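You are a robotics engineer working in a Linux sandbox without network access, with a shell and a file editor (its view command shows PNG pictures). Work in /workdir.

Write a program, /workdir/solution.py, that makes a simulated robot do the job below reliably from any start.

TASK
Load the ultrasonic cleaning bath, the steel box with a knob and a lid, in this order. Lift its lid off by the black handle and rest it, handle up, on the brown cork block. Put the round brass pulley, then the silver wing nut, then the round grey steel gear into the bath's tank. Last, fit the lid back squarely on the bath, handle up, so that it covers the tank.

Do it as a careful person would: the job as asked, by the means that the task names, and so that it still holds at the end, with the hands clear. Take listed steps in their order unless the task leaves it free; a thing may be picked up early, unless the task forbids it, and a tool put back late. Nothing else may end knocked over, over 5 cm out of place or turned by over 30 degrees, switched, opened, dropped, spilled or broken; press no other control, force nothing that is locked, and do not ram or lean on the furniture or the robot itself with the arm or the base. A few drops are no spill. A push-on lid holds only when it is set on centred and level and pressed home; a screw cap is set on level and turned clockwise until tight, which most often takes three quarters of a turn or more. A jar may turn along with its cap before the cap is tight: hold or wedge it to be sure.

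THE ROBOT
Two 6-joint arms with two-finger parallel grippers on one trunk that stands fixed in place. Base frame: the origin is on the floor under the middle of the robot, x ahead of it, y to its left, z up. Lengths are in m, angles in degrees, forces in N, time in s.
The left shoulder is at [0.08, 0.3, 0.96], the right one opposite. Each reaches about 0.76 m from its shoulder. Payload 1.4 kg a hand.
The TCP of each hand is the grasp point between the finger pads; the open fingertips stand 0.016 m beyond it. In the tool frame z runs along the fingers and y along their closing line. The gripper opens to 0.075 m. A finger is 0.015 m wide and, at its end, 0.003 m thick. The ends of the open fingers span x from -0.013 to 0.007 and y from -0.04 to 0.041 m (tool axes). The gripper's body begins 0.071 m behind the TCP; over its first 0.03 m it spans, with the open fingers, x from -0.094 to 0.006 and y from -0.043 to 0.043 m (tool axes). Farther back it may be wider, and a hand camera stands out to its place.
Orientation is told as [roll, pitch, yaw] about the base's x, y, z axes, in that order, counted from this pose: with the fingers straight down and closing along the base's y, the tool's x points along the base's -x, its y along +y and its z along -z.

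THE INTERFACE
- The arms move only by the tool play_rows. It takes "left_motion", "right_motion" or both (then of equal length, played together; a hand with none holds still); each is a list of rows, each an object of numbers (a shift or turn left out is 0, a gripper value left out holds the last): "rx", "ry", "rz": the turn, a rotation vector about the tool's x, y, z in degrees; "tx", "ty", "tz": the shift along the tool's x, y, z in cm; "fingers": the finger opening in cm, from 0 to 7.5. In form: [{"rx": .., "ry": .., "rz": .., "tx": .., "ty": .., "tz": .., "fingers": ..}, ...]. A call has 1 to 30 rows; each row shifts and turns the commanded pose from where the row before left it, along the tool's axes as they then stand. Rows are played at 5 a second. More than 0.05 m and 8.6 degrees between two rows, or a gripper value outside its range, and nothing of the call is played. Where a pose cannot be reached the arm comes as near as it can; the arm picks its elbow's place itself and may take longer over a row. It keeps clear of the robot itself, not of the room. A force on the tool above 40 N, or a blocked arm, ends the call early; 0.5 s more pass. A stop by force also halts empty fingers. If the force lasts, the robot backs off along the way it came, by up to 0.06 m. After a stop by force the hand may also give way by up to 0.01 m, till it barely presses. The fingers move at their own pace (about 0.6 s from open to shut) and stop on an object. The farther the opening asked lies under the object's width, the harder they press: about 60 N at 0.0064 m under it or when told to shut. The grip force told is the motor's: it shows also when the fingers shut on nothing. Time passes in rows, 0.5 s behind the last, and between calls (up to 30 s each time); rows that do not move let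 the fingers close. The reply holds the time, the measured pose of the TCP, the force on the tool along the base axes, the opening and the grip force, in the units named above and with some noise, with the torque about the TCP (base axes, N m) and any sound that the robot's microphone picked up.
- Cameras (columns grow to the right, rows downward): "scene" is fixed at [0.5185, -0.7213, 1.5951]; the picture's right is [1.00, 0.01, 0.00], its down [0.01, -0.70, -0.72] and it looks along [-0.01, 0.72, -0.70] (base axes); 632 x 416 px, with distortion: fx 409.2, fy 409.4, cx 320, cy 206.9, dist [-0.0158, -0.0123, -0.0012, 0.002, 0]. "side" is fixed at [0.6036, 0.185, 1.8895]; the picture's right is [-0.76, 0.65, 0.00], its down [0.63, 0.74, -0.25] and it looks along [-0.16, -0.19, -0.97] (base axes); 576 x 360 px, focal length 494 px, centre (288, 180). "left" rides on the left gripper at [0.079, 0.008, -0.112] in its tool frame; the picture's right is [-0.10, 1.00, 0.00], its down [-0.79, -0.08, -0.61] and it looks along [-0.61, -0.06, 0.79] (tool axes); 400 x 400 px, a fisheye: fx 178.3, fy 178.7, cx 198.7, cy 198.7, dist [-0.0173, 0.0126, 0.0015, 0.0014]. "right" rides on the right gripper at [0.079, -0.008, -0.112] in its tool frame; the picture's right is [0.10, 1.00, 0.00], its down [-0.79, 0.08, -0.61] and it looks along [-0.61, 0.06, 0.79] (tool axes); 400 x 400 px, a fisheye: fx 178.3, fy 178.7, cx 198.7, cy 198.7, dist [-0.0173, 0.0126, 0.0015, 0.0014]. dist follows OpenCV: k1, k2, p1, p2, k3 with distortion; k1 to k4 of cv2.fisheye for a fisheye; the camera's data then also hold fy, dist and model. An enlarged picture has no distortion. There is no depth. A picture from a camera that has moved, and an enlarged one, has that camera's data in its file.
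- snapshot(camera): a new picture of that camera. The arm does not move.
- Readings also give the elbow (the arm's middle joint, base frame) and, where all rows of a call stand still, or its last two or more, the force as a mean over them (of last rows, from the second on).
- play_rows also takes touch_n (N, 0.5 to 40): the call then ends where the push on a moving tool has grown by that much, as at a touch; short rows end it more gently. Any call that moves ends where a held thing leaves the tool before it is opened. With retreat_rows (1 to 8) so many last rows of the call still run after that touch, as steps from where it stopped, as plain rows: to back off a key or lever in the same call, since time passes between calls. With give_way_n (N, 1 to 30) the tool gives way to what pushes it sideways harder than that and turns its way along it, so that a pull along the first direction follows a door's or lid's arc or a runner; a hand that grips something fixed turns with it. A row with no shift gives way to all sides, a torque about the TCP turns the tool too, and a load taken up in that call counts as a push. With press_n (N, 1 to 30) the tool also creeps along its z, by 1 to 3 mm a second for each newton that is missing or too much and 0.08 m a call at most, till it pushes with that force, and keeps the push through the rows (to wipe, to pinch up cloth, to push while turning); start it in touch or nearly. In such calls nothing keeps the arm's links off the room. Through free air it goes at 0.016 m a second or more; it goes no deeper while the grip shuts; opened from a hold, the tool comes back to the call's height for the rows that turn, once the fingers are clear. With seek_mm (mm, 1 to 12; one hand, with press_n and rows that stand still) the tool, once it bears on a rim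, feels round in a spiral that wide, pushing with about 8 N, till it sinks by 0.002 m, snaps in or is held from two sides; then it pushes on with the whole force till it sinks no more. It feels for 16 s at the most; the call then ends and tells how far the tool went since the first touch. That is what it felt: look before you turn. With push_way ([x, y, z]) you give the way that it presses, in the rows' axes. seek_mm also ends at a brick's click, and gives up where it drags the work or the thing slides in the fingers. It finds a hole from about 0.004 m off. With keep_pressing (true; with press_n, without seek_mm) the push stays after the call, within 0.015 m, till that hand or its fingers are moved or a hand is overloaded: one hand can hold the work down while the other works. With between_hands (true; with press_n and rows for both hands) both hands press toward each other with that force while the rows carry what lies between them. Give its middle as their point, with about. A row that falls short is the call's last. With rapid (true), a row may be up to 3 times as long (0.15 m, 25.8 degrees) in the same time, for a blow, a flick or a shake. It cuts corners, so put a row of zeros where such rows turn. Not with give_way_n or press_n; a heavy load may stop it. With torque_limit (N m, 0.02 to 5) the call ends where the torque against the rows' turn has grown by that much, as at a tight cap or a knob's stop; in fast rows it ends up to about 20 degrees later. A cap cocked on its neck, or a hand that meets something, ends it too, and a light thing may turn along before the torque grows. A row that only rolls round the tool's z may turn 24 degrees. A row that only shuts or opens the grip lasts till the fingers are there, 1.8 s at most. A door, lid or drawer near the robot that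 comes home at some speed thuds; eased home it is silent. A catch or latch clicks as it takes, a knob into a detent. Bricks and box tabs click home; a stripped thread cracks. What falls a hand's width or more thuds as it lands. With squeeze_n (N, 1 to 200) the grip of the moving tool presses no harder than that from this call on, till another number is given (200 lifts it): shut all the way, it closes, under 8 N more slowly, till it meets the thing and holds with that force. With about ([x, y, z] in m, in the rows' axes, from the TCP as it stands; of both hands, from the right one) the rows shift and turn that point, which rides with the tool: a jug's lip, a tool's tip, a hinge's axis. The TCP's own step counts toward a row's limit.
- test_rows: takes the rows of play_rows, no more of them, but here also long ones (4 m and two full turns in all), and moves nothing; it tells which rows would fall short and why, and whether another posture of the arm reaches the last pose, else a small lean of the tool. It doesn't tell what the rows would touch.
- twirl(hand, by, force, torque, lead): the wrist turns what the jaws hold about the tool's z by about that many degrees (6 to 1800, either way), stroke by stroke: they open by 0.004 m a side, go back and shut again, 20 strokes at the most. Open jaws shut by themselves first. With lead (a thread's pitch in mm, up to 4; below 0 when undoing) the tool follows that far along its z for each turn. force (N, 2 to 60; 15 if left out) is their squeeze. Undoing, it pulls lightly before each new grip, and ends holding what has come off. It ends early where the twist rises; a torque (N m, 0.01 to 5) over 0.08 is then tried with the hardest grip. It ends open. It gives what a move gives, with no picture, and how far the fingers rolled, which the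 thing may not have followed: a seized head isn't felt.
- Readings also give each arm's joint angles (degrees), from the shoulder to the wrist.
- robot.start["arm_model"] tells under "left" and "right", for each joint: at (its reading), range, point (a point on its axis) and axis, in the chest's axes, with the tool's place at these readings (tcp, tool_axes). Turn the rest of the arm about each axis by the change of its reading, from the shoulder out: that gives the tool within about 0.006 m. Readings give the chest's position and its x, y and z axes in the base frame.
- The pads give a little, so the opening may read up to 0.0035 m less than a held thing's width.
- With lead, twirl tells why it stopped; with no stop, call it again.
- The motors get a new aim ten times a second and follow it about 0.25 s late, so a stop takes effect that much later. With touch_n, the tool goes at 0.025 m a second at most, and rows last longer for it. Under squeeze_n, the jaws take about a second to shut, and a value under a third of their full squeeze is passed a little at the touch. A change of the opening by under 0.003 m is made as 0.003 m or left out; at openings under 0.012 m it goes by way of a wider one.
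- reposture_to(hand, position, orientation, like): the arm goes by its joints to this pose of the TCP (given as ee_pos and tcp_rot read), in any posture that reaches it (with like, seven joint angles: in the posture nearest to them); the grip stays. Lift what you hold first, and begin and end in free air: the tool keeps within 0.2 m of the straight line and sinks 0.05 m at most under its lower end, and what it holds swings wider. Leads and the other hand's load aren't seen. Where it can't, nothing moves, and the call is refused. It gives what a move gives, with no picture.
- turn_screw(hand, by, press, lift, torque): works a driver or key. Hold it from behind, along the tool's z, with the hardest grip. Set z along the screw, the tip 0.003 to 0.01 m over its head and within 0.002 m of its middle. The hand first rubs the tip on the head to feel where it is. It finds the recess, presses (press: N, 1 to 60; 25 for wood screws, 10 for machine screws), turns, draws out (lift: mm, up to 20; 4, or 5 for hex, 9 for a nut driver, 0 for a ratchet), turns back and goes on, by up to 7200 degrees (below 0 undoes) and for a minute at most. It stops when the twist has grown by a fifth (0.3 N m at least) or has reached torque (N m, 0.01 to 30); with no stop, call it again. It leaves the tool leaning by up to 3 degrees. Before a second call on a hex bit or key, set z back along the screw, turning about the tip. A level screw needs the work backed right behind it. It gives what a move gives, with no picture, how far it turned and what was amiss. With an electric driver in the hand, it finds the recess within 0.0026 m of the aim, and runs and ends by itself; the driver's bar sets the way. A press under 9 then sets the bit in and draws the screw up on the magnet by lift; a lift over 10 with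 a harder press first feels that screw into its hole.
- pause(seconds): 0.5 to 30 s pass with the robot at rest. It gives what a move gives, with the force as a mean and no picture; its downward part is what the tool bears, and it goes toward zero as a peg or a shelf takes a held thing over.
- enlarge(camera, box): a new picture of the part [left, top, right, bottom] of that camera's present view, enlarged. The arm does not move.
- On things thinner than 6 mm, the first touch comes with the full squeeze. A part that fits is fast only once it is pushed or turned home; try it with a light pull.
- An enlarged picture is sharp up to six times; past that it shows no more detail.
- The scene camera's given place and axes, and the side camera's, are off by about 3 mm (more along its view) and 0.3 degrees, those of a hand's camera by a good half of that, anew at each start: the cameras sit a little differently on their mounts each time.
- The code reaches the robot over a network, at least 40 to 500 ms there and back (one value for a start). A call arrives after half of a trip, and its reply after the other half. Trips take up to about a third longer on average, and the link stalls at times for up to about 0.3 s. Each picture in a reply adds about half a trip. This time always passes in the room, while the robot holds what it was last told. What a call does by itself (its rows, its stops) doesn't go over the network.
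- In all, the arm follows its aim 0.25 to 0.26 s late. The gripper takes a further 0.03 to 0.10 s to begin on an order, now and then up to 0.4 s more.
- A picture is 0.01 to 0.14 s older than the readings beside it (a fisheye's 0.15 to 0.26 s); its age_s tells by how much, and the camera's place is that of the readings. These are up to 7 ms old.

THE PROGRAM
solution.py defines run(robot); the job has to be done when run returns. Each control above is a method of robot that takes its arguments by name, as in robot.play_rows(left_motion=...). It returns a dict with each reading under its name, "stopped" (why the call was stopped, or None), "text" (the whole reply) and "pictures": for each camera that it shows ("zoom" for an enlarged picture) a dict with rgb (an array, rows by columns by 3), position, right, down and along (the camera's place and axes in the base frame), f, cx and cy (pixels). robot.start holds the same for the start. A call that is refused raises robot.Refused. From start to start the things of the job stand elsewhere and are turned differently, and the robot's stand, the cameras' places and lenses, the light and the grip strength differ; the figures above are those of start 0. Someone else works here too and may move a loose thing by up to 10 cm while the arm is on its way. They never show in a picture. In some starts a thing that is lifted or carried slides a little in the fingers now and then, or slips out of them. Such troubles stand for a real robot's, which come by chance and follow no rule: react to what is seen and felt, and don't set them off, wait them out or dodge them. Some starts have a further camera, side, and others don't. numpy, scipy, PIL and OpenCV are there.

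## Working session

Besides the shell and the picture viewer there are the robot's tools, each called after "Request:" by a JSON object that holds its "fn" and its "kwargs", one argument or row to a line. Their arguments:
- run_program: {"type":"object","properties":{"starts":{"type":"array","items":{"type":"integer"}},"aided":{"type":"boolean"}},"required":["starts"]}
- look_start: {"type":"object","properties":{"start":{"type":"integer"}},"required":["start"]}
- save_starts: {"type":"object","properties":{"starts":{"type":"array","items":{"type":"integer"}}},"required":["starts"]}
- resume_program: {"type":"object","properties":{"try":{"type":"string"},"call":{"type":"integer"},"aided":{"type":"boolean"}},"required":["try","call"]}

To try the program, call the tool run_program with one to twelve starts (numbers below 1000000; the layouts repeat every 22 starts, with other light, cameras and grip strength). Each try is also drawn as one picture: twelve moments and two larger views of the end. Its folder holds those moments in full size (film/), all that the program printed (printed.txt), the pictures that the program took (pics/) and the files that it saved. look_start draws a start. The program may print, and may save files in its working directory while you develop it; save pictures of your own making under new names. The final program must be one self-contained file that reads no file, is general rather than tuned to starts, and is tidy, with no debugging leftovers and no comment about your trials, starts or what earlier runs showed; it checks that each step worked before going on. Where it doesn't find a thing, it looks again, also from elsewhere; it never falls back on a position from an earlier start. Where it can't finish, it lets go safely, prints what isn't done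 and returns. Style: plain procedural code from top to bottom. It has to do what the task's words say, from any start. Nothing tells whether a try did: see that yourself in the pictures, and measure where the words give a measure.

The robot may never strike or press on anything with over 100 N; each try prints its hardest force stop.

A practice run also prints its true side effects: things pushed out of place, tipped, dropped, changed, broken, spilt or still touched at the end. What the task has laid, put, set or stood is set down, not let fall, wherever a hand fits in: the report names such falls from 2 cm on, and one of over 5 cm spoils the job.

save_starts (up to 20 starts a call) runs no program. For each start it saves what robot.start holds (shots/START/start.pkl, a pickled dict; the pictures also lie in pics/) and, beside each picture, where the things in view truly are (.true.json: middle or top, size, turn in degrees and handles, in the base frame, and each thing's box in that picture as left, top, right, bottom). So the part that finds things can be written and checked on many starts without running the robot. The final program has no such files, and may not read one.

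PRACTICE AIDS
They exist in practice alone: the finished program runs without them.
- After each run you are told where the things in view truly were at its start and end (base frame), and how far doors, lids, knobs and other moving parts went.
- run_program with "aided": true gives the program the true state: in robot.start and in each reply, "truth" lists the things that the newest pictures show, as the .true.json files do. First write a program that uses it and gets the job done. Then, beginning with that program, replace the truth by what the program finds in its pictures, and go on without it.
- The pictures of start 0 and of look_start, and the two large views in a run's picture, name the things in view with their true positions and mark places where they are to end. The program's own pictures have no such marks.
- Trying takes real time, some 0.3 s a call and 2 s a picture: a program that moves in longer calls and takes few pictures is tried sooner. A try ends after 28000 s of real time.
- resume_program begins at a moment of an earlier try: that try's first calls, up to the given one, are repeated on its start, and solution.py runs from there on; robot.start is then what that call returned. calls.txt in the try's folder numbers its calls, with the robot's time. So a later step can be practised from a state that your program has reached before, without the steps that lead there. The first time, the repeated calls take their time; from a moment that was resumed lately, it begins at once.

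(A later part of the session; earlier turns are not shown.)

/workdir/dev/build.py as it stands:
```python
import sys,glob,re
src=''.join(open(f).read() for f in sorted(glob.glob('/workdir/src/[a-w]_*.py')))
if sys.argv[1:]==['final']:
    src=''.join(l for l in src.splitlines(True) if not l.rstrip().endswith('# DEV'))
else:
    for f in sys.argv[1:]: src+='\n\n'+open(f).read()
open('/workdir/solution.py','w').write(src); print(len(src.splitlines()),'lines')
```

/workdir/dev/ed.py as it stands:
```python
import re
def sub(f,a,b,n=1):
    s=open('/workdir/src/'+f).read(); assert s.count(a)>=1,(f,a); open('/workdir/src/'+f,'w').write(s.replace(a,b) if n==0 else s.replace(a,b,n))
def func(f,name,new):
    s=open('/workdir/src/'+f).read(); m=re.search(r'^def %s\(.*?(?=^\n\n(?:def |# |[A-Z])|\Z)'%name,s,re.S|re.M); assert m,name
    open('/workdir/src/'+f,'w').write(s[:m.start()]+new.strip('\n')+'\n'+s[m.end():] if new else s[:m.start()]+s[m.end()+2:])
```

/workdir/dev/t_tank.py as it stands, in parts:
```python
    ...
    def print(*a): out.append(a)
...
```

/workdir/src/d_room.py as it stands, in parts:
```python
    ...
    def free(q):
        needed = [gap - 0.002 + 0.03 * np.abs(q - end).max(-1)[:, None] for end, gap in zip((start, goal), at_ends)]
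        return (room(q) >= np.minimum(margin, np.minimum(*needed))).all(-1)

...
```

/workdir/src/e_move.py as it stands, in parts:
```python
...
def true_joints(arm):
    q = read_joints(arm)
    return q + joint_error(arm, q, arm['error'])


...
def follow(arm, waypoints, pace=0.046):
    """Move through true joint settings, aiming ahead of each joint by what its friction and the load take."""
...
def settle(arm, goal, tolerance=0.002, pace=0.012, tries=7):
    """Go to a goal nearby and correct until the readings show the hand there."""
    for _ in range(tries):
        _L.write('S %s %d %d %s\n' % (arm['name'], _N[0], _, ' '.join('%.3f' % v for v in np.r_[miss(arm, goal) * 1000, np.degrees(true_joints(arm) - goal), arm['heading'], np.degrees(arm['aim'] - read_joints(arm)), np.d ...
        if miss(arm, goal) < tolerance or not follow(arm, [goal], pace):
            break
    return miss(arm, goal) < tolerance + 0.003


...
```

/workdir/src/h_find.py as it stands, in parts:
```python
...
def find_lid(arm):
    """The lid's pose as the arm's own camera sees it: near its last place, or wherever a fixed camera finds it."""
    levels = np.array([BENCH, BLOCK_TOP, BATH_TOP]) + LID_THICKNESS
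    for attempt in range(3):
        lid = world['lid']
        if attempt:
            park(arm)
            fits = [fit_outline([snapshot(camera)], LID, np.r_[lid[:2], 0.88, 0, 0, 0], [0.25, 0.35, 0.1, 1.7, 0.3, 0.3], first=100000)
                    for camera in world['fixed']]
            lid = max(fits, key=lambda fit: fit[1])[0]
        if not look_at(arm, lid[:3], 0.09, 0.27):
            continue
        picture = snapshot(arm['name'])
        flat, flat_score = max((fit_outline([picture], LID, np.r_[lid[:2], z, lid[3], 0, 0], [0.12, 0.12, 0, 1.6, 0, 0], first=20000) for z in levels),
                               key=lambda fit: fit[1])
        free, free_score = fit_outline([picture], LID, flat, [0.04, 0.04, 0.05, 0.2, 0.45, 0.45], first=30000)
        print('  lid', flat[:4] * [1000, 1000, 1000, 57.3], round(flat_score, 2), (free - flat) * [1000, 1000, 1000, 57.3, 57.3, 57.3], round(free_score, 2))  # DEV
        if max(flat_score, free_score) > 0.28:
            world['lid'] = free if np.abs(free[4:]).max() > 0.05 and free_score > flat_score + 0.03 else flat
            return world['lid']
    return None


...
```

Request:
{"fn": "run_program", "kwargs": {
  "starts": [19,20,21],
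  "aided": true
}}

```text
start 19: the program ran to its end; ended at 645 s after 263 calls; force stops 0; side effects: none; picture: runs/018_start19/film.png
truly, at the start (base frame, m): bath lid middle [0.571, -0.018, 0.976], turned -87.0 degrees; sanding block middle [0.511, 0.286, 0.795], turned 11.0 degrees; brass pulley middle [0.576, -0.337, 0.79], turned -118.0 degrees; wing nut middle [0.479, -0.208, 0.79], turned 44.0 degrees; steel gear middle [0.574, -0.397, 0.789], turned -75.0 degrees; ultrasonic bath middle [0.583, -0.017, 0.87], turned -87.0 degrees; ultrasonic bath power button middle [0.498, -0.116, 0.806], slid to -0.0 (shut 0.0, open 0.002); ultrasonic bath timer knob middle [0.488, -0.056, 0.812], turned to 0.0 degrees (shut 0.0, open 270.0); large screwdriver middle [0.594, 0.543, 0.792], turned -112.0 degrees; bath plug middle [0.701, -0.2, 0.8], turned -93.0 degrees; t-handle key middle [0.645, 0.485, 0.784], turned -35.0 degrees; bath cord middle [0.678, -0.121, 0.807]; small screwdriver middle [0.589, 0.606, 0.786], turned -128.0 degrees; digital scale tare button middle [0.759, -0.33, 0.799], slid to -0.0 (shut 0.0, open 0.002); black lever middle [0.655, 0.552, 0.787], turned -162.0 degrees; sheet offcut middle [0.746, 0.405, 0.781], turned -90.0 degrees
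truly, at the end (base frame, m): bath lid middle [0.577, -0.017, 0.976], turned -87.0 degrees; sanding block middle [0.511, 0.286, 0.795], turned 11.0 degrees; brass pulley middle [0.6, 0.07, 0.85], turned -139.0 degrees; steel gear middle [0.62, -0.093, 0.849], turned 26.0 degrees; ultrasonic bath middle [0.583, -0.017, 0.87], turned -87.0 degrees; feed handwheel middle [0.512, 0.68, 0.815], turned to 0.0 degrees (shut 0.0, open 360.0); tailstock handwheel middle [0.576, 0.662, 0.883], turned to -0.0 degrees (shut 0.0, open 360.0); cross slide handwheel middle [0.434, 0.803, 0.827], turned to -0.0 degrees (shut 0.0, open 360.0); large screwdriver middle [0.594, 0.543, 0.792], turned -112.0 degrees; small screwdriver middle [0.589, 0.606, 0.786], turned -128.0 degrees
truly, parts that move: ultrasonic bath power button slides from 0 (shut) to 2 (open) mm: -0 at the start, -0 to -0 on the way, -0 at the end; ultrasonic bath timer knob turns from 0 (shut) to 270 (open) degrees: 0 at the start, 0 to 0 on the way, 0 at the end; digital scale tare button slides from 0 (shut) to 2 (open) mm: -0 at the start, -0 to -0 on the way, -0 at the end; feed handwheel turns from 0 (shut) to 360 (open) degrees: 0 at the start, 0 to 0 on the way, 0 at the end; tailstock handwheel turns from 0 (shut) to 360 (open) degrees: -0 at the start, -0 to -0 on the way, -0 at the end; cross slide handwheel turns from 0 (shut) to 360 (open) degrees: -0 at the start, -0 to -0 on the way, -0 at the end; drill lever turns from 0 (shut) to 72 (open) degrees: -0 at the start, -0 to -0 on the way, -0 at the end; drill switch turns from 0 (shut) to 24 (open) degrees: 0 at the start, 0 to 0 on the way, 0 at the end
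Done.

start 20: the program ran to its end; ended at 614 s after 285 calls; force stops 0; side effects: none; picture: runs/018_start20/film.png
truly, at the start (base frame, m): bath lid middle [0.54, -0.09, 0.976], turned -90.0 degrees; sanding block middle [0.492, 0.238, 0.795], turned -144.0 degrees; brass pulley middle [0.573, -0.425, 0.79], turned 95.0 degrees; wing nut middle [0.524, -0.374, 0.79], turned 7.0 degrees; steel gear middle [0.424, -0.356, 0.789], turned 170.0 degrees; ultrasonic bath middle [0.552, -0.09, 0.87], turned -90.0 degrees; ultrasonic bath power button middle [0.462, -0.185, 0.806], slid to -0.0 (shut 0.0, open 0.002); ultrasonic bath timer knob middle [0.456, -0.124, 0.812], turned to 0.0 degrees (shut 0.0, open 270.0); large screwdriver middle [0.544, 0.493, 0.792], turned -112.0 degrees; bath plug middle [0.652, -0.244, 0.8], turned -85.0 degrees; t-handle key middle [0.595, 0.435, 0.784], turned -35.0 degrees; bath cord middle [0.646, -0.195, 0.794]; small screwdriver middle [0.539, 0.556, 0.786], turned -128.0 degrees; black lever middle [0.605, 0.502, 0.787], turned -162.0 degrees; sheet offcut middle [0.696, 0.355, 0.781], turned -90.0 degrees; digital scale tare button middle [0.709, -0.38, 0.799], slid to -0.0 (shut 0.0, open 0.002)
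truly, at the end (base frame, m): bath lid middle [0.543, -0.091, 0.976], turned -90.0 degrees; sanding block middle [0.492, 0.238, 0.795], turned -143.0 degrees; brass pulley middle [0.559, -0.058, 0.85], turned 21.0 degrees; wing nut middle [0.566, -0.17, 0.85], turned 90.0 degrees; steel gear middle [0.557, -0.018, 0.849], turned 118.0 degrees; ultrasonic bath middle [0.552, -0.09, 0.87], turned -90.0 degrees; feed handwheel middle [0.462, 0.63, 0.815], turned to 0.0 degrees (shut 0.0, open 360.0); cross slide handwheel middle [0.384, 0.753, 0.827], turned to -0.0 degrees (shut 0.0, open 360.0); tailstock handwheel middle [0.526, 0.612, 0.883], turned to -0.0 degrees (shut 0.0, open 360.0); cross slide middle [0.472, 0.743, 0.849], slid to -0.0 (shut -0.022, open 0.009); large screwdriver middle [0.544, 0.493, 0.792], turned -112.0 degrees; small screwdriver middle [0.539, 0.556, 0.786], turned -128.0 degrees; half-turned bar middle [0.526, 0.777, 0.885], turned 86.0 degrees
truly, parts that move: ultrasonic bath power button slides from 0 (shut) to 2 (open) mm: -0 at the start, -0 to -0 on the way, -0 at the end; ultrasonic bath timer knob turns from 0 (shut) to 270 (open) degrees: 0 at the start, 0 to 0 on the way, 0 at the end; digital scale tare button slides from 0 (shut) to 2 (open) mm: -0 at the start, -0 to -0 on the way, -0 at the end; feed handwheel turns from 0 (shut) to 360 (open) degrees: 0 at the start, 0 to 0 on the way, 0 at the end; cross slide handwheel turns from 0 (shut) to 360 (open) degrees: -0 at the start, -0 to -0 on the way, -0 at the end; tailstock handwheel turns from 0 (shut) to 360 (open) degrees: -0 at the start, -0 to -0 on the way, -0 at the end; cross slide slides from -22 (shut) to 9 (open) mm: -0 at the start, -0 to -0 on the way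, -0 at the end; lathe carriage slides from -66 (shut) to 18 (open) mm: 0 at the start, 0 to 0 on the way, 0 at the end
Done.

start 21: the program ran to its end; ended at 687 s after 309 calls; force stops 0; side effects: none; picture: runs/018_start21/film.png
truly, at the start (base frame, m): bath lid middle [0.54, -0.04, 0.976], turned -90.0 degrees; sanding block middle [0.464, 0.165, 0.795], turned -91.0 degrees; brass pulley middle [0.612, -0.366, 0.79], turned 33.0 degrees; wing nut middle [0.441, -0.383, 0.79], turned 179.0 degrees; steel gear middle [0.427, -0.285, 0.789], turned -87.0 degrees; ultrasonic bath middle [0.552, -0.04, 0.87], turned -90.0 degrees; ultrasonic bath power button middle [0.462, -0.135, 0.806], slid to -0.0 (shut 0.0, open 0.002); ultrasonic bath timer knob middle [0.456, -0.074, 0.812], turned to 0.0 degrees (shut 0.0, open 270.0); large screwdriver middle [0.544, 0.543, 0.792], turned -112.0 degrees; bath plug middle [0.652, -0.194, 0.8], turned -85.0 degrees; t-handle key middle [0.595, 0.485, 0.784], turned -35.0 degrees; sheet offcut middle [0.696, 0.405, 0.781], turned -90.0 degrees; small screwdriver middle [0.539, 0.606, 0.786], turned -128.0 degrees; black lever middle [0.605, 0.552, 0.787], turned -162.0 degrees; spacer tube middle [0.726, 0.402, 0.787], turned -117.0 degrees; aluminium bar middle [0.745, 0.239, 0.791], turned 87.0 degrees
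truly, at the end (base frame, m): bath lid middle [0.541, -0.042, 0.976], turned -90.0 degrees; sanding block middle [0.464, 0.165, 0.795], turned -91.0 degrees; brass pulley middle [0.558, 0.046, 0.85], turned 121.0 degrees; ultrasonic bath middle [0.552, -0.04, 0.87], turned -90.0 degrees; feed handwheel middle [0.462, 0.68, 0.815], turned to 0.0 degrees (shut 0.0, open 360.0); tailstock handwheel middle [0.526, 0.662, 0.883], turned to -0.0 degrees (shut 0.0, open 360.0); large screwdriver middle [0.544, 0.543, 0.792], turned -112.0 degrees; small screwdriver middle [0.539, 0.606, 0.786], turned -128.0 degrees; cross slide middle [0.472, 0.793, 0.849], slid to -0.0 (shut -0.022, open 0.009)
truly, parts that move: ultrasonic bath power button slides from 0 (shut) to 2 (open) mm: -0 at the start, -0 to -0 on the way, -0 at the end; ultrasonic bath timer knob turns from 0 (shut) to 270 (open) degrees: 0 at the start, 0 to 0 on the way, 0 at the end; feed handwheel turns from 0 (shut) to 360 (open) degrees: 0 at the start, 0 to 0 on the way, 0 at the end; tailstock handwheel turns from 0 (shut) to 360 (open) degrees: -0 at the start, -0 to -0 on the way, -0 at the end; cross slide slides from -22 (shut) to 9 (open) mm: -0 at the start, -0 to -0 on the way, -0 at the end; drill lever turns from 0 (shut) to 72 (open) degrees: -0 at the start, -0 to -0 on the way, -0 at the end; drill switch turns from 0 (shut) to 24 (open) degrees: 0 at the start, 0 to 0 on the way, 0 at the end; table clamp screw turns from 0 (shut) to 360 (open) degrees: 0 at the start, 0 to 0 on the way, 0 at the end
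Done.
```

```bash
cd /workdir; cat > dev/t_settle.py <<'E'
import sys,glob,numpy as np
np.set_printoptions(linewidth=200,suppress=True,precision=2)
F=np.array([0.12,0.45,0.2,0.15,0.17,0.18])
for r in sorted(glob.glob('/workdir/runs/%s*'%sys.argv[1])):
    L=[l.split() for l in open(r+'/dev.txt') if l.startswith('S ')]
    print(r, 'settle calls',sum(int(l[3])>0 for l in L),'series',sum(int(l[3])==0 for l in L),'long',sum(int(l[3])==5 for l in L))
    for arm in('left','right'):
        rev=[[] for _ in range(6)]; same=[[] for _ in range(6)]
        for a,b in zip(L,L[1:]):
            if a[1]==arm==b[1] and int(b[3])==int(a[3])+1:
                A,B=np.array(a[4:],float),np.array(b[4:],float)
                for j in range(6):
                    if abs(A[1+j])>0.115 and A[0]<15:
                        (rev if A[7+j]!=B[7+j] else same)[j].append(B[1+j]*B[7+j])
        print(' ',arm,'overshoot on reversal',np.array([np.median(x) if x else np.nan for x in rev]),[len(x) for x in rev],'same way',np.array([np.median(x) if x else np.nan for x in same]))
E
python3 dev/t_settle.py 018; grep '^S ' runs/018_start19/dev.txt | awk '$4==5{print NR}' | head -3; grep '^S ' runs/018_start19/dev.txt | awk '{printf "%s %s %s %.1f | %.2f %.2f %.2f %.2f %.2f %.2f | %d %d %d %d %d %d\n",$2,$3,$4,$5,$6,$7,$8,$9,$10,$11,$12,$13,$14,$15,$16,$17}' | head -40; grep -h 'crept\|TRUE bottom' runs/018*/dev.txt | sed 's/  */ /g'
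```

```text
/workdir/runs/018_start19 settle calls 45 series 67 long 0
  left overshoot on reversal [ 0.05 -0.15 -0.11 -0.15 -0.23  0.07] [1, 3, 4, 4, 4, 8] same way [ 0.08  0.2   0.34  0.6  -0.01  0.18]
  right overshoot on reversal [ 0.06 -0.25  0.05  0.03 -0.09 -0.18] [7, 6, 11, 8, 7, 5] same way [-0.05 -0.14  0.17  0.35  0.07  0.16]
/workdir/runs/018_start20 settle calls 64 series 73 long 2
  left overshoot on reversal [-0.05 -0.24 -0.31 -0.16 -0.13  0.08] [2, 3, 7, 12, 8, 11] same way [-0.01  0.19  0.19  0.22 -0.01  0.14]
  right overshoot on reversal [ 0.07 -0.11  0.2   0.17  0.05  0.03] [12, 12, 17, 15, 10, 10] same way [-0.03  0.06  0.34  0.02  0.06  0.13]
/workdir/runs/018_start21 settle calls 74 series 74 long 4
  left overshoot on reversal [ 0.01 -0.13  0.03 -0.38  0.07  0.04] [2, 4, 10, 11, 7, 11] same way [ 0.01 -0.1   0.32  0.16 -0.1   0.1 ]
  right overshoot on reversal [ 0.09 -0.24  0.21  0.18  0.01  0.09] [2, 8, 22, 26, 8, 14] same way [ 0.02 -0.03  0.15  0.11  0.    0.06]
left 30 0 2.4 | -0.00 0.01 -0.44 0.21 -0.14 0.16 | 1 1 -1 -1 -1 -1
left 32 0 7.9 | 0.01 0.54 0.26 0.40 -0.20 -0.03 | 1 -1 1 -1 -1 -1
left 33 1 1.8 | 0.04 -0.39 0.65 -0.87 0.21 -0.10 | 1 -1 -1 -1 1 -1
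left 34 0 9.3 | -0.04 -0.92 -0.09 0.37 -0.13 -0.27 | 1 1 -1 -1 1 1
left 35 1 1.3 | -0.01 -0.16 0.04 0.03 -0.01 0.25 | 1 1 -1 -1 1 1
left 37 0 21.0 | 0.04 1.26 0.67 1.38 0.44 -0.13 | 1 1 -1 1 1 1
left 38 1 3.7 | 0.06 0.95 -1.27 0.89 0.24 0.37 | 1 -1 -1 -1 -1 1
left 39 2 3.1 | 0.04 -0.20 0.95 -0.60 0.17 0.24 | 1 -1 1 -1 -1 -1
left 40 3 1.1 | -0.02 -0.17 0.14 -0.14 -0.07 -0.10 | 1 1 -1 1 -1 -1
left 42 0 5.1 | 0.16 -0.96 0.32 -1.18 1.00 -0.27 | -1 1 -1 1 -1 -1
left 43 1 1.3 | -0.08 0.35 -0.65 0.50 0.09 0.11 | -1 1 -1 1 -1 1
left 45 0 2.7 | -0.10 -0.15 -0.30 0.27 -0.02 -0.04 | -1 1 1 -1 -1 1
left 52 0 5.9 | 0.12 0.60 0.14 0.19 0.22 -0.27 | -1 -1 -1 1 0 -1
left 53 1 0.7 | 0.03 0.06 -0.34 0.46 0.23 -0.12 | -1 -1 -1 -1 -1 1
left 54 0 1.4 | 0.04 -0.42 0.49 -0.42 -0.06 0.42 | -1 -1 -1 1 -1 1
right 81 0 3.9 | -0.38 0.17 0.30 -0.05 -0.84 0.18 | 1 1 1 -1 1 -1
right 82 1 1.7 | -0.17 0.13 -0.43 0.15 -0.36 -0.33 | 1 -1 -1 -1 1 -1
right 89 0 1.0 | -0.10 0.02 -0.04 -0.09 -0.02 -0.08 | -1 1 -1 1 1 -1
right 91 0 1.2 | -0.13 0.21 -0.33 0.43 -0.08 -0.17 | -1 1 1 -1 1 -1
right 92 0 2.2 | -0.01 0.07 -0.61 0.55 -0.08 -0.08 | -1 1 1 -1 1 -1
right 93 1 4.1 | 0.06 0.23 0.51 -0.74 0.24 -0.01 | -1 1 1 -1 1 -1
right 94 2 2.3 | -0.01 0.21 -0.03 0.26 0.18 -0.04 | -1 -1 -1 1 -1 -1
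right 95 3 0.5 | -0.02 0.10 -0.14 0.04 -0.08 -0.09 | -1 -1 -1 -1 -1 -1
right 100 0 10.5 | 0.04 0.62 0.97 -0.49 0.11 -0.02 | 0 -1 -1 1 0 0
right 101 1 5.0 | 0.07 0.26 -1.36 0.78 0.01 -0.04 | 0 -1 -1 1 0 0
right 104 0 13.2 | -0.07 0.06 1.36 0.26 0.04 0.16 | 1 -1 1 -1 -1 1
right 105 1 1.2 | -0.03 -0.21 0.15 0.04 -0.08 0.09 | 1 -1 -1 -1 -1 -1
right 108 0 10.0 | 0.04 -0.51 -0.48 -0.15 0.06 -0.16 | -1 1 -1 1 -1 1
right 109 1 1.1 | 0.04 -0.07 -0.12 0.40 0.03 0.01 | -1 1 1 1 -1 1
right 110 0 1.9 | 0.14 0.47 -0.87 0.23 0.45 0.21 | -1 1 -1 1 -1 1
right 111 0 2.9 | -0.00 -1.55 2.80 -1.84 0.10 -0.25 | -1 1 -1 1 -1 -1
right 112 0 3.3 | -0.01 0.70 -1.68 0.61 0.09 0.12 | -1 1 -1 -1 -1 -1
right 113 1 9.7 | -0.04 0.51 0.72 -0.35 0.05 0.15 | -1 -1 1 -1 -1 -1
right 115 0 4.0 | -0.01 -0.42 0.01 0.36 -0.17 -0.06 | -1 1 1 -1 -1 1
right 116 1 1.4 | -0.02 -0.39 0.91 -1.15 -0.10 0.13 | -1 1 1 -1 1 1
right 120 0 3.6 | 0.01 0.51 -0.18 -0.22 -0.59 0.09 | 1 -1 -1 1 1 1
right 121 0 7.4 | -0.23 0.75 -0.55 1.07 -0.18 -0.25 | 1 -1 1 1 1 1
right 122 1 1.6 | 0.09 0.28 -0.32 0.17 0.25 0.10 | 1 -1 1 -1 1 1
right 123 0 1.4 | -0.02 -0.72 1.34 -1.04 -0.16 0.12 | 1 -1 1 -1 1 1
right 124 0 3.4 | 0.01 0.37 -1.33 0.83 0.23 0.19 | 1 -1 1 -1 1 1
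[117 299] crept [ 1.9 -0.1 -4.2] [-1.2, -1.3, 0.8]
[118 299] TRUE bottom [ 2.9 0.5 -2.4] yaw 20 tilt 58 z 0.86
[169 417] crept [-0.1 -0. -6.9] [4.1, 2.1, 0.4]
[170 417] TRUE bottom [ 2.1 3.3 -1.6] yaw -66 tilt 49 z 0.854
[216 531] crept [ 1.3 1.1 -6.8] [6.2, 1.4, 1.4]
[217 531] TRUE bottom [ 2.7 2.1 -1.8] yaw 29 tilt 28 z 0.857
[113 265] crept [ 0.4 -0. -1.8] [-0.3, 0.6, 2.0]
[114 265] TRUE bottom [-2. 9. 1.3] yaw 14 tilt 40 z 0.859
[168 371] crept [-0.2 -0.2 -4.3] [0.9, 0.5, 0.7]
[169 371] TRUE bottom [-1.3 5.9 0.5] yaw 89 tilt 13 z 0.854
[211 461] crept [ 0.1 0.9 -0.4] [0.2, -0.7, 2.8]
[212 461] TRUE bottom [-1.5 6.3 0. ] yaw -58 tilt 30 z 0.857
[119 280] crept [ 1. 1.5 -5. ] [1.7, 0.5, 2.3]
[120 280] TRUE bottom [3.5 5.1 0.5] yaw -53 tilt 25 z 0.857
[177 394] crept [ 1.1 0.3 -7.4] [0.1, 0.6, 1.9]
[178 394] TRUE bottom [ 2.6 3.4 -0.3] yaw 87 tilt 22 z 0.859
[230 514] crept [ 2. 0.6 -1.2] [2.7, 0.1, 2.7]
[231 514] TRUE bottom [ 4.2 1.8 -2.4] yaw -6 tilt 25 z 0.856
```

```bash
cd /workdir; python3 - <<'E'
import glob,numpy as np
np.set_printoptions(linewidth=200,suppress=True,precision=2)
for r in sorted(glob.glob('/workdir/runs/018*')):
    L=[l.split() for l in open(r+'/dev.txt') if l.startswith('S ')]
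    A=np.array([l[4:] for l in L],float)
    print(r,'lead min',A[:,13:19].min(0),'max',A[:,13:19].max(0))
    for i,l in enumerate(L):
        if l[3]=='4':
            for k in range(i-4,min(i+3,len(L))):
                if k>i and L[k][3]=='0': break
                print(L[k][1],L[k][2],L[k][3],'%.1f'%A[k,0],A[k,1:7],A[k,7:13].astype(int),A[k,13:19],A[k,19:].round() if k==i else '')
E
```

```text
/workdir/runs/018_start19 lead min [-0.36 -2.04 -2.35 -2.48 -1.79 -0.59] max [0.41 1.43 0.81 1.33 0.82 0.75]
/workdir/runs/018_start20 lead min [-0.45 -2.05 -2.82 -1.93 -1.72 -0.85] max [0.36 1.66 1.13 1.78 0.68 0.82]
right 123 0 6.9 [-0.06 -0.14 -0.94 -0.08  0.08 -0.21] [-1 -1 -1  1  1 -1] [-0.07 -1.    1.06 -0.28  0.19 -0.05] 
right 124 1 5.8 [ 0.   -0.2   1.29 -0.3   0.23  0.02] [-1  1  1  1  1  1] [-0.07  0.09  0.17  0.03 -0.04  0.3 ] 
right 125 2 2.5 [-0.08 -0.05  0.57 -0.21 -0.18  0.11] [-1  1 -1  1 -1  1] [ 0.01  0.14 -0.79  0.23 -0.2   0.19] 
right 126 3 3.0 [-0.18  0.2  -0.72  0.13 -0.18  0.03] [-1  1 -1  1  1  1] [ 0.19 -0.06 -0.07  0.11  0.32  0.16] 
right 127 4 2.1 [ 0.2  -0.47  0.75 -0.23  0.09  0.11] [ 1 -1  1 -1  1  1] [ 0.23 -0.49 -0.42  0.04  0.24  0.05] [ 11.  32.  47.  79.  91. 103.]
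right 128 5 3.3 [ 0.03  0.07 -0.81  0.48  0.02  0.07] [-1  1 -1  1  1  1] [-0.05  0.33 -0.01 -0.13  0.21 -0.02] 
right 129 6 4.2 [-0.02 -0.02  0.94 -0.76  0.11 -0.04] [-1  1  1 -1  1  1] [-0.02  0.35 -0.55  0.33  0.1   0.02] 
left 270 0 8.4 [-0.11 -0.94  0.18  0.11  0.04  0.14] [ 1  1 -1 -1  1  1] [ 0.23  1.55 -1.87  0.6   0.25  0.36] 
left 271 1 2.9 [ 0.12  0.64 -0.84 -0.04  0.2   0.09] [ 1  1 -1 -1  1 -1] [ 0.1   0.91 -1.03  0.64  0.04 -0.08] 
left 272 2 2.9 [ 0.02  0.28  0.02 -0.23  0.25  0.06] [-1 -1  1 -1 -1 -1] [-0.15 -0.28 -0.65  0.87 -0.56 -0.14] 
left 273 3 2.8 [-0.07  0.41 -0.28  0.15 -0.12  0.02] [-1 -1  1  1 -1 -1] [-0.08 -0.69 -0.36  1.03 -0.44 -0.15] 
left 274 4 2.7 [-0.08  0.1   0.27 -0.09 -0.12  0.01] [-1 -1  1 -1  1 -1] [-0.   -0.8  -0.63  0.82  0.02 -0.17] [ 34.  47.  51.  36.  62. -53.]
left 275 5 0.5 [-0.06  0.02  0.01 -0.01 -0.15  0.09] [-1 -1 -1 -1  1 -1] [ 0.06 -0.82 -1.03  0.83  0.17 -0.26] 
/workdir/runs/018_start21 lead min [-0.29 -2.12 -2.12 -2.33 -0.93 -0.63] max [0.48 1.71 1.54 1.19 1.29 0.67]
right 86 0 4.2 [ 0.02  0.3  -0.89  0.02  0.01 -0.03] [-1  1  1 -1  1  1] [-0.29  0.79  0.33 -0.23  0.01  0.31] 
right 87 1 3.5 [-0.01  0.17  0.51 -0.74  0.07  0.19] [-1 -1  1 -1  1  1] [-0.28 -0.27 -0.18  0.51 -0.07  0.12] 
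right 88 2 3.0 [-0.06  0.35 -0.41  0.79 -0.02  0.03] [-1 -1 -1  1  1 -1] [-0.22 -0.62 -0.17  0.02 -0.04 -0.27] 
right 89 3 2.7 [-0.13  0.15  0.23 -0.24 -0.1  -0.01] [-1 -1  1 -1  1 -1] [-0.09 -0.77  0.   -0.03  0.06 -0.26] 
right 90 4 2.7 [ 0.13  0.15  0.13  0.05  0.01 -0.24] [ 1 -1 -1  1  1 -1] [ 0.02 -0.91 -0.52  0.22  0.05 -0.02] [-6. 57. 59. 38. 89. -2.]
right 91 5 0.8 [-0.05  0.02 -0.01  0.01  0.12  0.06] [-1 -1 -1  1  1  1] [-0.17 -0.93 -0.51  0.22 -0.08  0.28] 
right 92 0 11.4 [-0.08 -1.12 -0.1   0.15  0.06  0.17] [-1  1  1 -1  1  1] [-0.09  1.09 -0.01 -0.23 -0.13  0.11] 
right 93 1 5.5 [ 0.    0.53  0.12 -0.23  0.04  0.  ] [-1  1  1 -1  1 -1] [-0.09  0.57 -0.13  0.   -0.17 -0.25] 
right 94 2 4.2 [ 0.01  0.39 -0.01  0.14  0.01 -0.08] [-1 -1 -1  1  1 -1] [-0.11 -0.71 -0.52  0.16 -0.18 -0.17] 
right 95 3 2.7 [-0.03  0.07 -0.3  -0.24 -0.1  -0.08] [-1 -1 -1 -1  1 -1] [-0.07 -0.78 -0.21  0.1  -0.08 -0.09] 
right 96 4 1.6 [ 0.   -0.27  0.59 -0.2  -0.03 -0.07] [-1 -1  1  1  1 -1] [-0.08 -0.51 -0.4   0.6  -0.05 -0.02] [-6. 58. 61. 34. 89. -2.]
right 97 5 2.0 [-0.04 -0.1   0.02  0.51 -0.08 -0.03] [-1  1 -1  1  1 -1] [-0.04  0.49 -0.82  0.09  0.03  0.02] 
right 98 6 3.4 [-0.04 -0.03 -0.55  0.32 -0.04 -0.01] [-1  1 -1 -1  1 -1] [ 0.    0.53 -0.26 -0.53  0.07  0.02] 
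right 157 0 1.6 [-0.06  0.24 -0.66  0.53  0.04  0.04] [-1  1  1 -1  1  1] [ 0.06  0.24  1.23 -0.97  0.26  0.35] 
right 158 1 3.2 [ 0.05  0.08  0.58 -0.67  0.2   0.06] [-1 -1  1 -1  1  1] [ 0.01 -0.74  0.65 -0.29  0.06  0.29] 
right 159 2 3.4 [0.02 0.2  0.18 0.23 0.02 0.1 ] [-1 -1 -1  1 -1  1] [-0.02 -0.94  0.07 -0.22 -0.3   0.19] 
right 160 3 2.9 [-0.01  0.03 -0.31 -0.19  0.    0.03] [-1 -1 -1 -1 -1  1] [-0.01 -0.96  0.39 -0.33 -0.31  0.16] 
right 161 4 1.0 [ 0.05 -0.22  0.27 -0.11 -0.07  0.06] [-1 -1  1  1 -1  1] [-0.06 -0.74  0.52  0.09 -0.24  0.1 ] [-17.  44.  85.  44.  86. -31.]
right 192 0 2.2 [-0.07  0.04 -0.14 -0.4  -0.23  0.04] [ 1  1 -1 -1  1 -1] [ 0.27  0.56 -0.04  0.04  0.37  0.1 ] 
right 193 1 3.4 [ 0.05 -0.06  0.74 -0.4  -0.06  0.08] [ 1  1  1  1  1 -1] [ 0.22  0.62 -0.37  0.74  0.43  0.02] 
right 194 2 2.4 [ 0.03  0.06 -0.03  0.59 -0.02 -0.19] [ 1  1 -1  1  1 -1] [ 0.18  0.55 -0.74  0.15  0.44  0.2 ] 
right 195 3 2.4 [-0.03  0.    0.03 -0.6   0.12  0.18] [ 1  1 -1 -1  1  1] [ 0.21  0.55 -0.77  0.46  0.32  0.38] 
right 196 4 0.9 [-0.05  0.07 -0.29  0.22 -0.01 -0.2 ] [ 1  1 -1  1 -1 -1] [ 0.26  0.48 -0.48  0.54 -0.    0.22] [  42.   33.   56.   71.   95. -108.]
right 240 0 3.3 [-0.01 -0.67  0.57 -0.61 -0.15  0.15] [ 1  1 -1  1  1 -1] [ 0.15  0.76 -0.52  0.34  0.1  -0.04] 
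right 241 1 2.1 [-0.03 -0.35  0.18 -0.07 -0.17 -0.08] [ 1  1 -1  1  1 -1] [ 0.18  1.1  -0.7   0.41  0.28  0.04] 
right 242 2 2.9 [-0.01  0.38 -0.15  0.32 -0.01 -0.05] [ 1  1 -1  1  1 -1] [ 0.2   0.72 -0.55  0.1   0.28  0.09] 
right 243 3 2.1 [-0.05  0.31 -0.17 -0.23  0.1  -0.04] [ 1 -1  1 -1  1 -1] [ 0.25 -0.48  0.03  0.03  0.18  0.14] 
right 244 4 2.3 [-0.03 -0.05  0.28  0.2   0.08 -0.01] [ 1 -1  1  1  1 -1] [ 0.28 -0.44 -0.25  0.14  0.1   0.14] [  42.   33.   56.   71.   95. -108.]
right 245 5 3.6 [ 0.05 -0.09 -0.45  0.03  0.08 -0.02] [ 1 -1 -1 -1  1 -1] [ 0.23 -0.35 -0.2  -0.19  0.02  0.17] 
right 246 6 1.4 [ 0.09 -0.19  0.19 -0.31  0.14 -0.05] [ 1 -1  1 -1  1 -1] [ 0.14 -0.17  0.01  0.12 -0.12  0.22] 
left 289 0 2.1 [ 0.03  0.12 -0.65  0.48 -0.04  0.23] [ 1 -1  1 -1  1  1] [ 0.4  -0.99  0.24 -0.21  0.03 -0.09] 
left 290 1 2.0 [ 0.06  0.18 -0.55  0.18 -0.06 -0.08] [ 1 -1  1 -1  1 -1] [ 0.34 -1.17  0.8  -0.39  0.09 -0.37] 
left 291 2 2.9 [ 0.06 -0.02  0.58 -0.33  0.   -0.29] [ 1 -1  1 -1  1 -1] [ 0.28 -1.15  0.21 -0.06  0.09 -0.08] 
left 292 3 3.2 [-0.08 -0.11  0.7  -0.25 -0.06 -0.15] [ 1 -1 -1  1  1  1] [ 0.36 -1.05 -0.88  0.49  0.15  0.43] 
left 293 4 7.1 [-0.04 -0.06 -1.24  0.86 -0.04 -0.12] [ 1 -1 -1  1  1  1] [ 0.4  -0.98  0.36 -0.37  0.19  0.55] [ 27.  43.  53.  43.  56. -58.]
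left 294 5 0.6 [ 0.   -0.08  0.29 -0.39  0.13  0.25] [ 1 -1  1 -1  1  1] [ 0.4  -0.9   0.47 -0.28  0.06  0.3 ] 
```

```bash
cd /workdir; sed -n '45,$p' src/a_kin.py
```

```text
def flip(R):
    return np.swapaxes(R, -1, -2)


def place(points, p, R):
    """Points of a body, for one or many poses (p, R) of it."""
    return p[..., None, :] + points @ flip(R)


def forward(arm, q):
    """Tool position and axes at joint angles q, and the points along the arm."""
    side = arm['side']
    pan = turn(Z, -side * q[..., 0])
    shoulder = arm['base'] + pan @ (0.02 * X)
    elbow = shoulder + pan @ turn(Y, q[..., 1]) @ (UPPER * Z)
    wrist = elbow + pan @ turn(Y, q[..., 1] + q[..., 2] - FORE_BEND) @ (FORE * Z)
    hang = pan @ turn(Y, q[..., 1:4].sum(-1) - np.pi)
    knuckle = wrist - hang @ (WRIST * Z)
    R = hang @ turn(X, side * (q[..., 4] - np.pi / 2)) @ turn(Z, side * q[..., 5]) @ DOWN
    return knuckle - R @ KNUCKLE, R, np.stack([shoulder, elbow, wrist, knuckle + hang @ (0.06 * X)], -2)


def inverse(arm, p, R):
    """Joint angles for a tool pose. Out of reach, the elbow's angle falls under its range."""
    side = arm['side']
    knuckle = p + R @ KNUCKLE - arm['base']
    pan = np.arctan2(knuckle[..., 1], knuckle[..., 0])
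    M = turn(Z, -pan) @ R @ DOWN
    pitch, roll = np.arctan2(M[..., 0, 2], M[..., 2, 2]), np.arctan2(M[..., 1, 0], M[..., 1, 1])
    yaw = -np.arcsin(np.clip(M[..., 1, 2], -1, 1))
    out = np.hypot(knuckle[..., 0], knuckle[..., 1]) - 0.02 + WRIST * np.sin(pitch)
    up = knuckle[..., 2] + WRIST * np.cos(pitch)
    cos = (out ** 2 + up ** 2 - UPPER ** 2 - FORE ** 2) / (2 * UPPER * FORE)
    bend = np.arccos(np.clip(cos, -1, 1)) - np.maximum(cos - 1, 0)
    lift = np.arctan2(out, up) - np.arctan2(FORE * np.sin(bend), UPPER + FORE * np.cos(bend))
    elbow = bend + FORE_BEND
    return np.stack([-side * pan, lift, elbow, pitch + np.pi - lift - elbow, side * yaw + np.pi / 2, side * roll], -1)


def joint_error(arm, q, error):
    """True joint angles less their readings."""
    p, R, _ = forward(arm, q[..., None, :] + 0.001 * np.eye(7, 6))
    height = (p + R @ [-0.044, 0, -0.085])[..., 2]
    return error[:6] + error[6:12] * (height[..., 6:] - height[..., :6]) / 0.001


def chain(corners, gap):
    """Points along a line through the corners, at most gap apart."""
    corners = np.array(corners, float)
    runs = [np.linspace(a, b, int(np.linalg.norm(b - a) / gap) + 1, endpoint=False) for a, b in zip(corners, corners[1:])]
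    return np.vstack(runs + [corners[-1]])


def rectangle(half_x, half_y, z, gap):
    return chain([(half_x * i, half_y * j, z) for i, j in ((1, 1), (-1, 1), (-1, -1), (1, -1), (1, 1))], gap)


def optimise(score, low, high, first=4000, batch=500, rounds=10):
    """The best point found in a box, and its score. score(points, progress) rates many points at once."""
    low, high = np.array(low, float), np.array(high, float)
    points = RNG.uniform(low, high, (first, len(low)))
    step = (high - low) * min(0.15, 0.7 * first ** (-1 / len(low)))
    for k in range(rounds):
        scores = np.concatenate([score(part, k / (rounds - 1)) for part in np.array_split(points, len(points) // 1000 + 1)])
        best = points[np.argsort(-scores)[:30]]
        a, b, c = best[RNG.integers(0, 30, (3, batch))]
        points = np.clip(a + (b - c) * RNG.uniform(0, 0.7, (batch, 1)) ** 2 + RNG.normal(size=a.shape) * step, low, high)
        points[:30] = best
        step = step * 0.05 ** (1 / rounds)
    return best[0], scores.max()
```

```bash
cd /workdir; cat > dev/t_gain.py <<'E'
import glob,sys,numpy as np
np.set_printoptions(linewidth=200,suppress=True,precision=2)
X=[];Y=[];H=[];Q=[];M=[]
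for r in sorted(glob.glob('/workdir/runs/%s*'%sys.argv[1])):
    L=[l.split() for l in open(r+'/dev.txt') if l.startswith('S ')]
    for a,b in zip(L,L[1:]):
        if a[1]==b[1] and int(b[3])==int(a[3])+1:
            A,B=np.array(a[4:],float),np.array(b[4:],float)
            X.append(A[1:7]);Y.append(B[1:7]);H.append(B[7:13]-A[7:13]);Q.append(A[19:]);M.append((A[0],B[0]))
X,Y,H,Q,M=map(np.array,(X,Y,H,Q,M));print(len(X))
for j in range(6):
    c,res,*_=np.linalg.lstsq(np.c_[X,H[:,j]],Y[:,j],rcond=None)
    print(j,c,'rms',Y[:,j].std().round(2),'->',(Y[:,j]-np.c_[X,H[:,j]]@c).std().round(2))
for lo,hi in((30,50),(50,60),(60,80),(80,180)):
    k=(Q[:,2]>lo)&(Q[:,2]<=hi)
    print(lo,hi,k.sum(),np.linalg.lstsq(np.c_[X[k,1:4],H[k,2]],Y[k,2],rcond=None)[0], 'median miss after',np.median(M[k,1]).round(1),np.percentile(M[k,1],90).round(1))
E
python3 dev/t_gain.py 018
```

```text
183
0 [ 0.17  0.01  0.01  0.01 -0.05 -0.01  0.04] rms 0.07 -> 0.07
1 [-0.09 -0.06  0.12  0.11  0.1   0.19 -0.13] rms 0.3 -> 0.28
2 [-0.47  0.03 -0.39 -0.17 -0.03 -0.36  0.  ] rms 0.58 -> 0.51
3 [ 0.23  0.04  0.24 -0.04  0.06  0.2  -0.04] rms 0.45 -> 0.41
4 [ 0.13  0.01  0.02  0.06  0.06 -0.04 -0.02] rms 0.17 -> 0.16
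5 [ 0.2   0.02  0.03  0.05 -0.04 -0.26 -0.01] rms 0.17 -> 0.16
30 50 60 [ 0.26 -0.33 -0.47  0.18] median miss after 2.5 5.2
50 60 66 [-0.14 -0.43 -0.08 -0.12] median miss after 2.1 3.4
60 80 24 [-0.01 -0.46 -0.09 -0.01] median miss after 2.0 4.5
80 180 33 [-0.07 -0.2   0.08 -0.09] median miss after 1.6 3.4
```

```bash
cd /workdir; python3 - <<'E'
exec(open('dev/ed.py').read())
sub('e_move.py','''    """Go to a goal nearby and correct until the readings show the hand there."""
    for _ in range(tries):
''','''    """Go to a goal nearby and correct, ever more softly, until the readings show the hand there."""
    for _, share in enumerate(0.9 * 0.85 ** np.arange(tries)):
''')
sub('e_move.py',"not follow(arm, [goal], pace):","not follow(arm, [share * goal + (1 - share) * true_joints(arm)], pace):")
sub('h_find.py',"np.abs(free[4:]).max() > 0.05 and","np.abs(free[4:]).max() > 0.1 and")
E
cat > dev/sum.sh <<'E'
#!/bin/bash
for r in runs/$1*; do echo -n "${r#runs/}: "; sed 's/array//g; s/  */ /g; s/\[ /[/g' $r/dev.txt | awk '
/no side/{printf "noside "} /calib/{printf "cal(%s,%s) ",$5,$6} / lid plan/{lp++} /near lid/{nl++} /crossed/{pk++} / near \[/{nr++} /shared/{printf "SHARED "} /STOP/{printf "STOP@%s ",$1}
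/TRUE bottom/{printf "b%s ",$NF} /TRUE in/{printf "in(%s) ",$NF} / close /{cl++} /seat/{printf "seat(%s,%s) ",$4,$5} /MOVED/{mv++} /Done|Not done/{printf "%s %s %s ",$1,$2,$3}
END{printf "| lidplans %d nearlid %d close %d near %d picks %d moved %d\n",lp,nl,cl,nr,pk,mv}' | tr -d '[]'; done
E
chmod +x dev/sum.sh; dev/sum.sh 018; python3 dev/build.py dev/devtail.py
```

```text
018_start19: cal(688,0.38) cal(839,0.42) b0.86 in(0.85) b0.854 in(0.85) b0.857 in(0.849) seat(2.7,1.1) 263 644 Done. | lidplans 2 nearlid 2 close 3 near 6 picks 3 moved 0
018_start20: noside cal(647,0.38) cal(630,0.42) b0.859 in(0.85) b0.854 in(0.85) b0.857 in(0.849) seat(3.2,-1.9) seat(-1.,-0.4) 285 614 Done. | lidplans 3 nearlid 3 close 3 near 6 picks 3 moved 1
018_start21: noside cal(586,0.4) cal(938,0.39) b0.857 in(0.85) b0.859 in(0.85) b0.856 in(0.849) seat(5.3,-10.3) seat(-1.6,-0.5) 309 687 Done. | lidplans 3 nearlid 3 close 5 near 8 picks 3 moved 1
1402 lines
```

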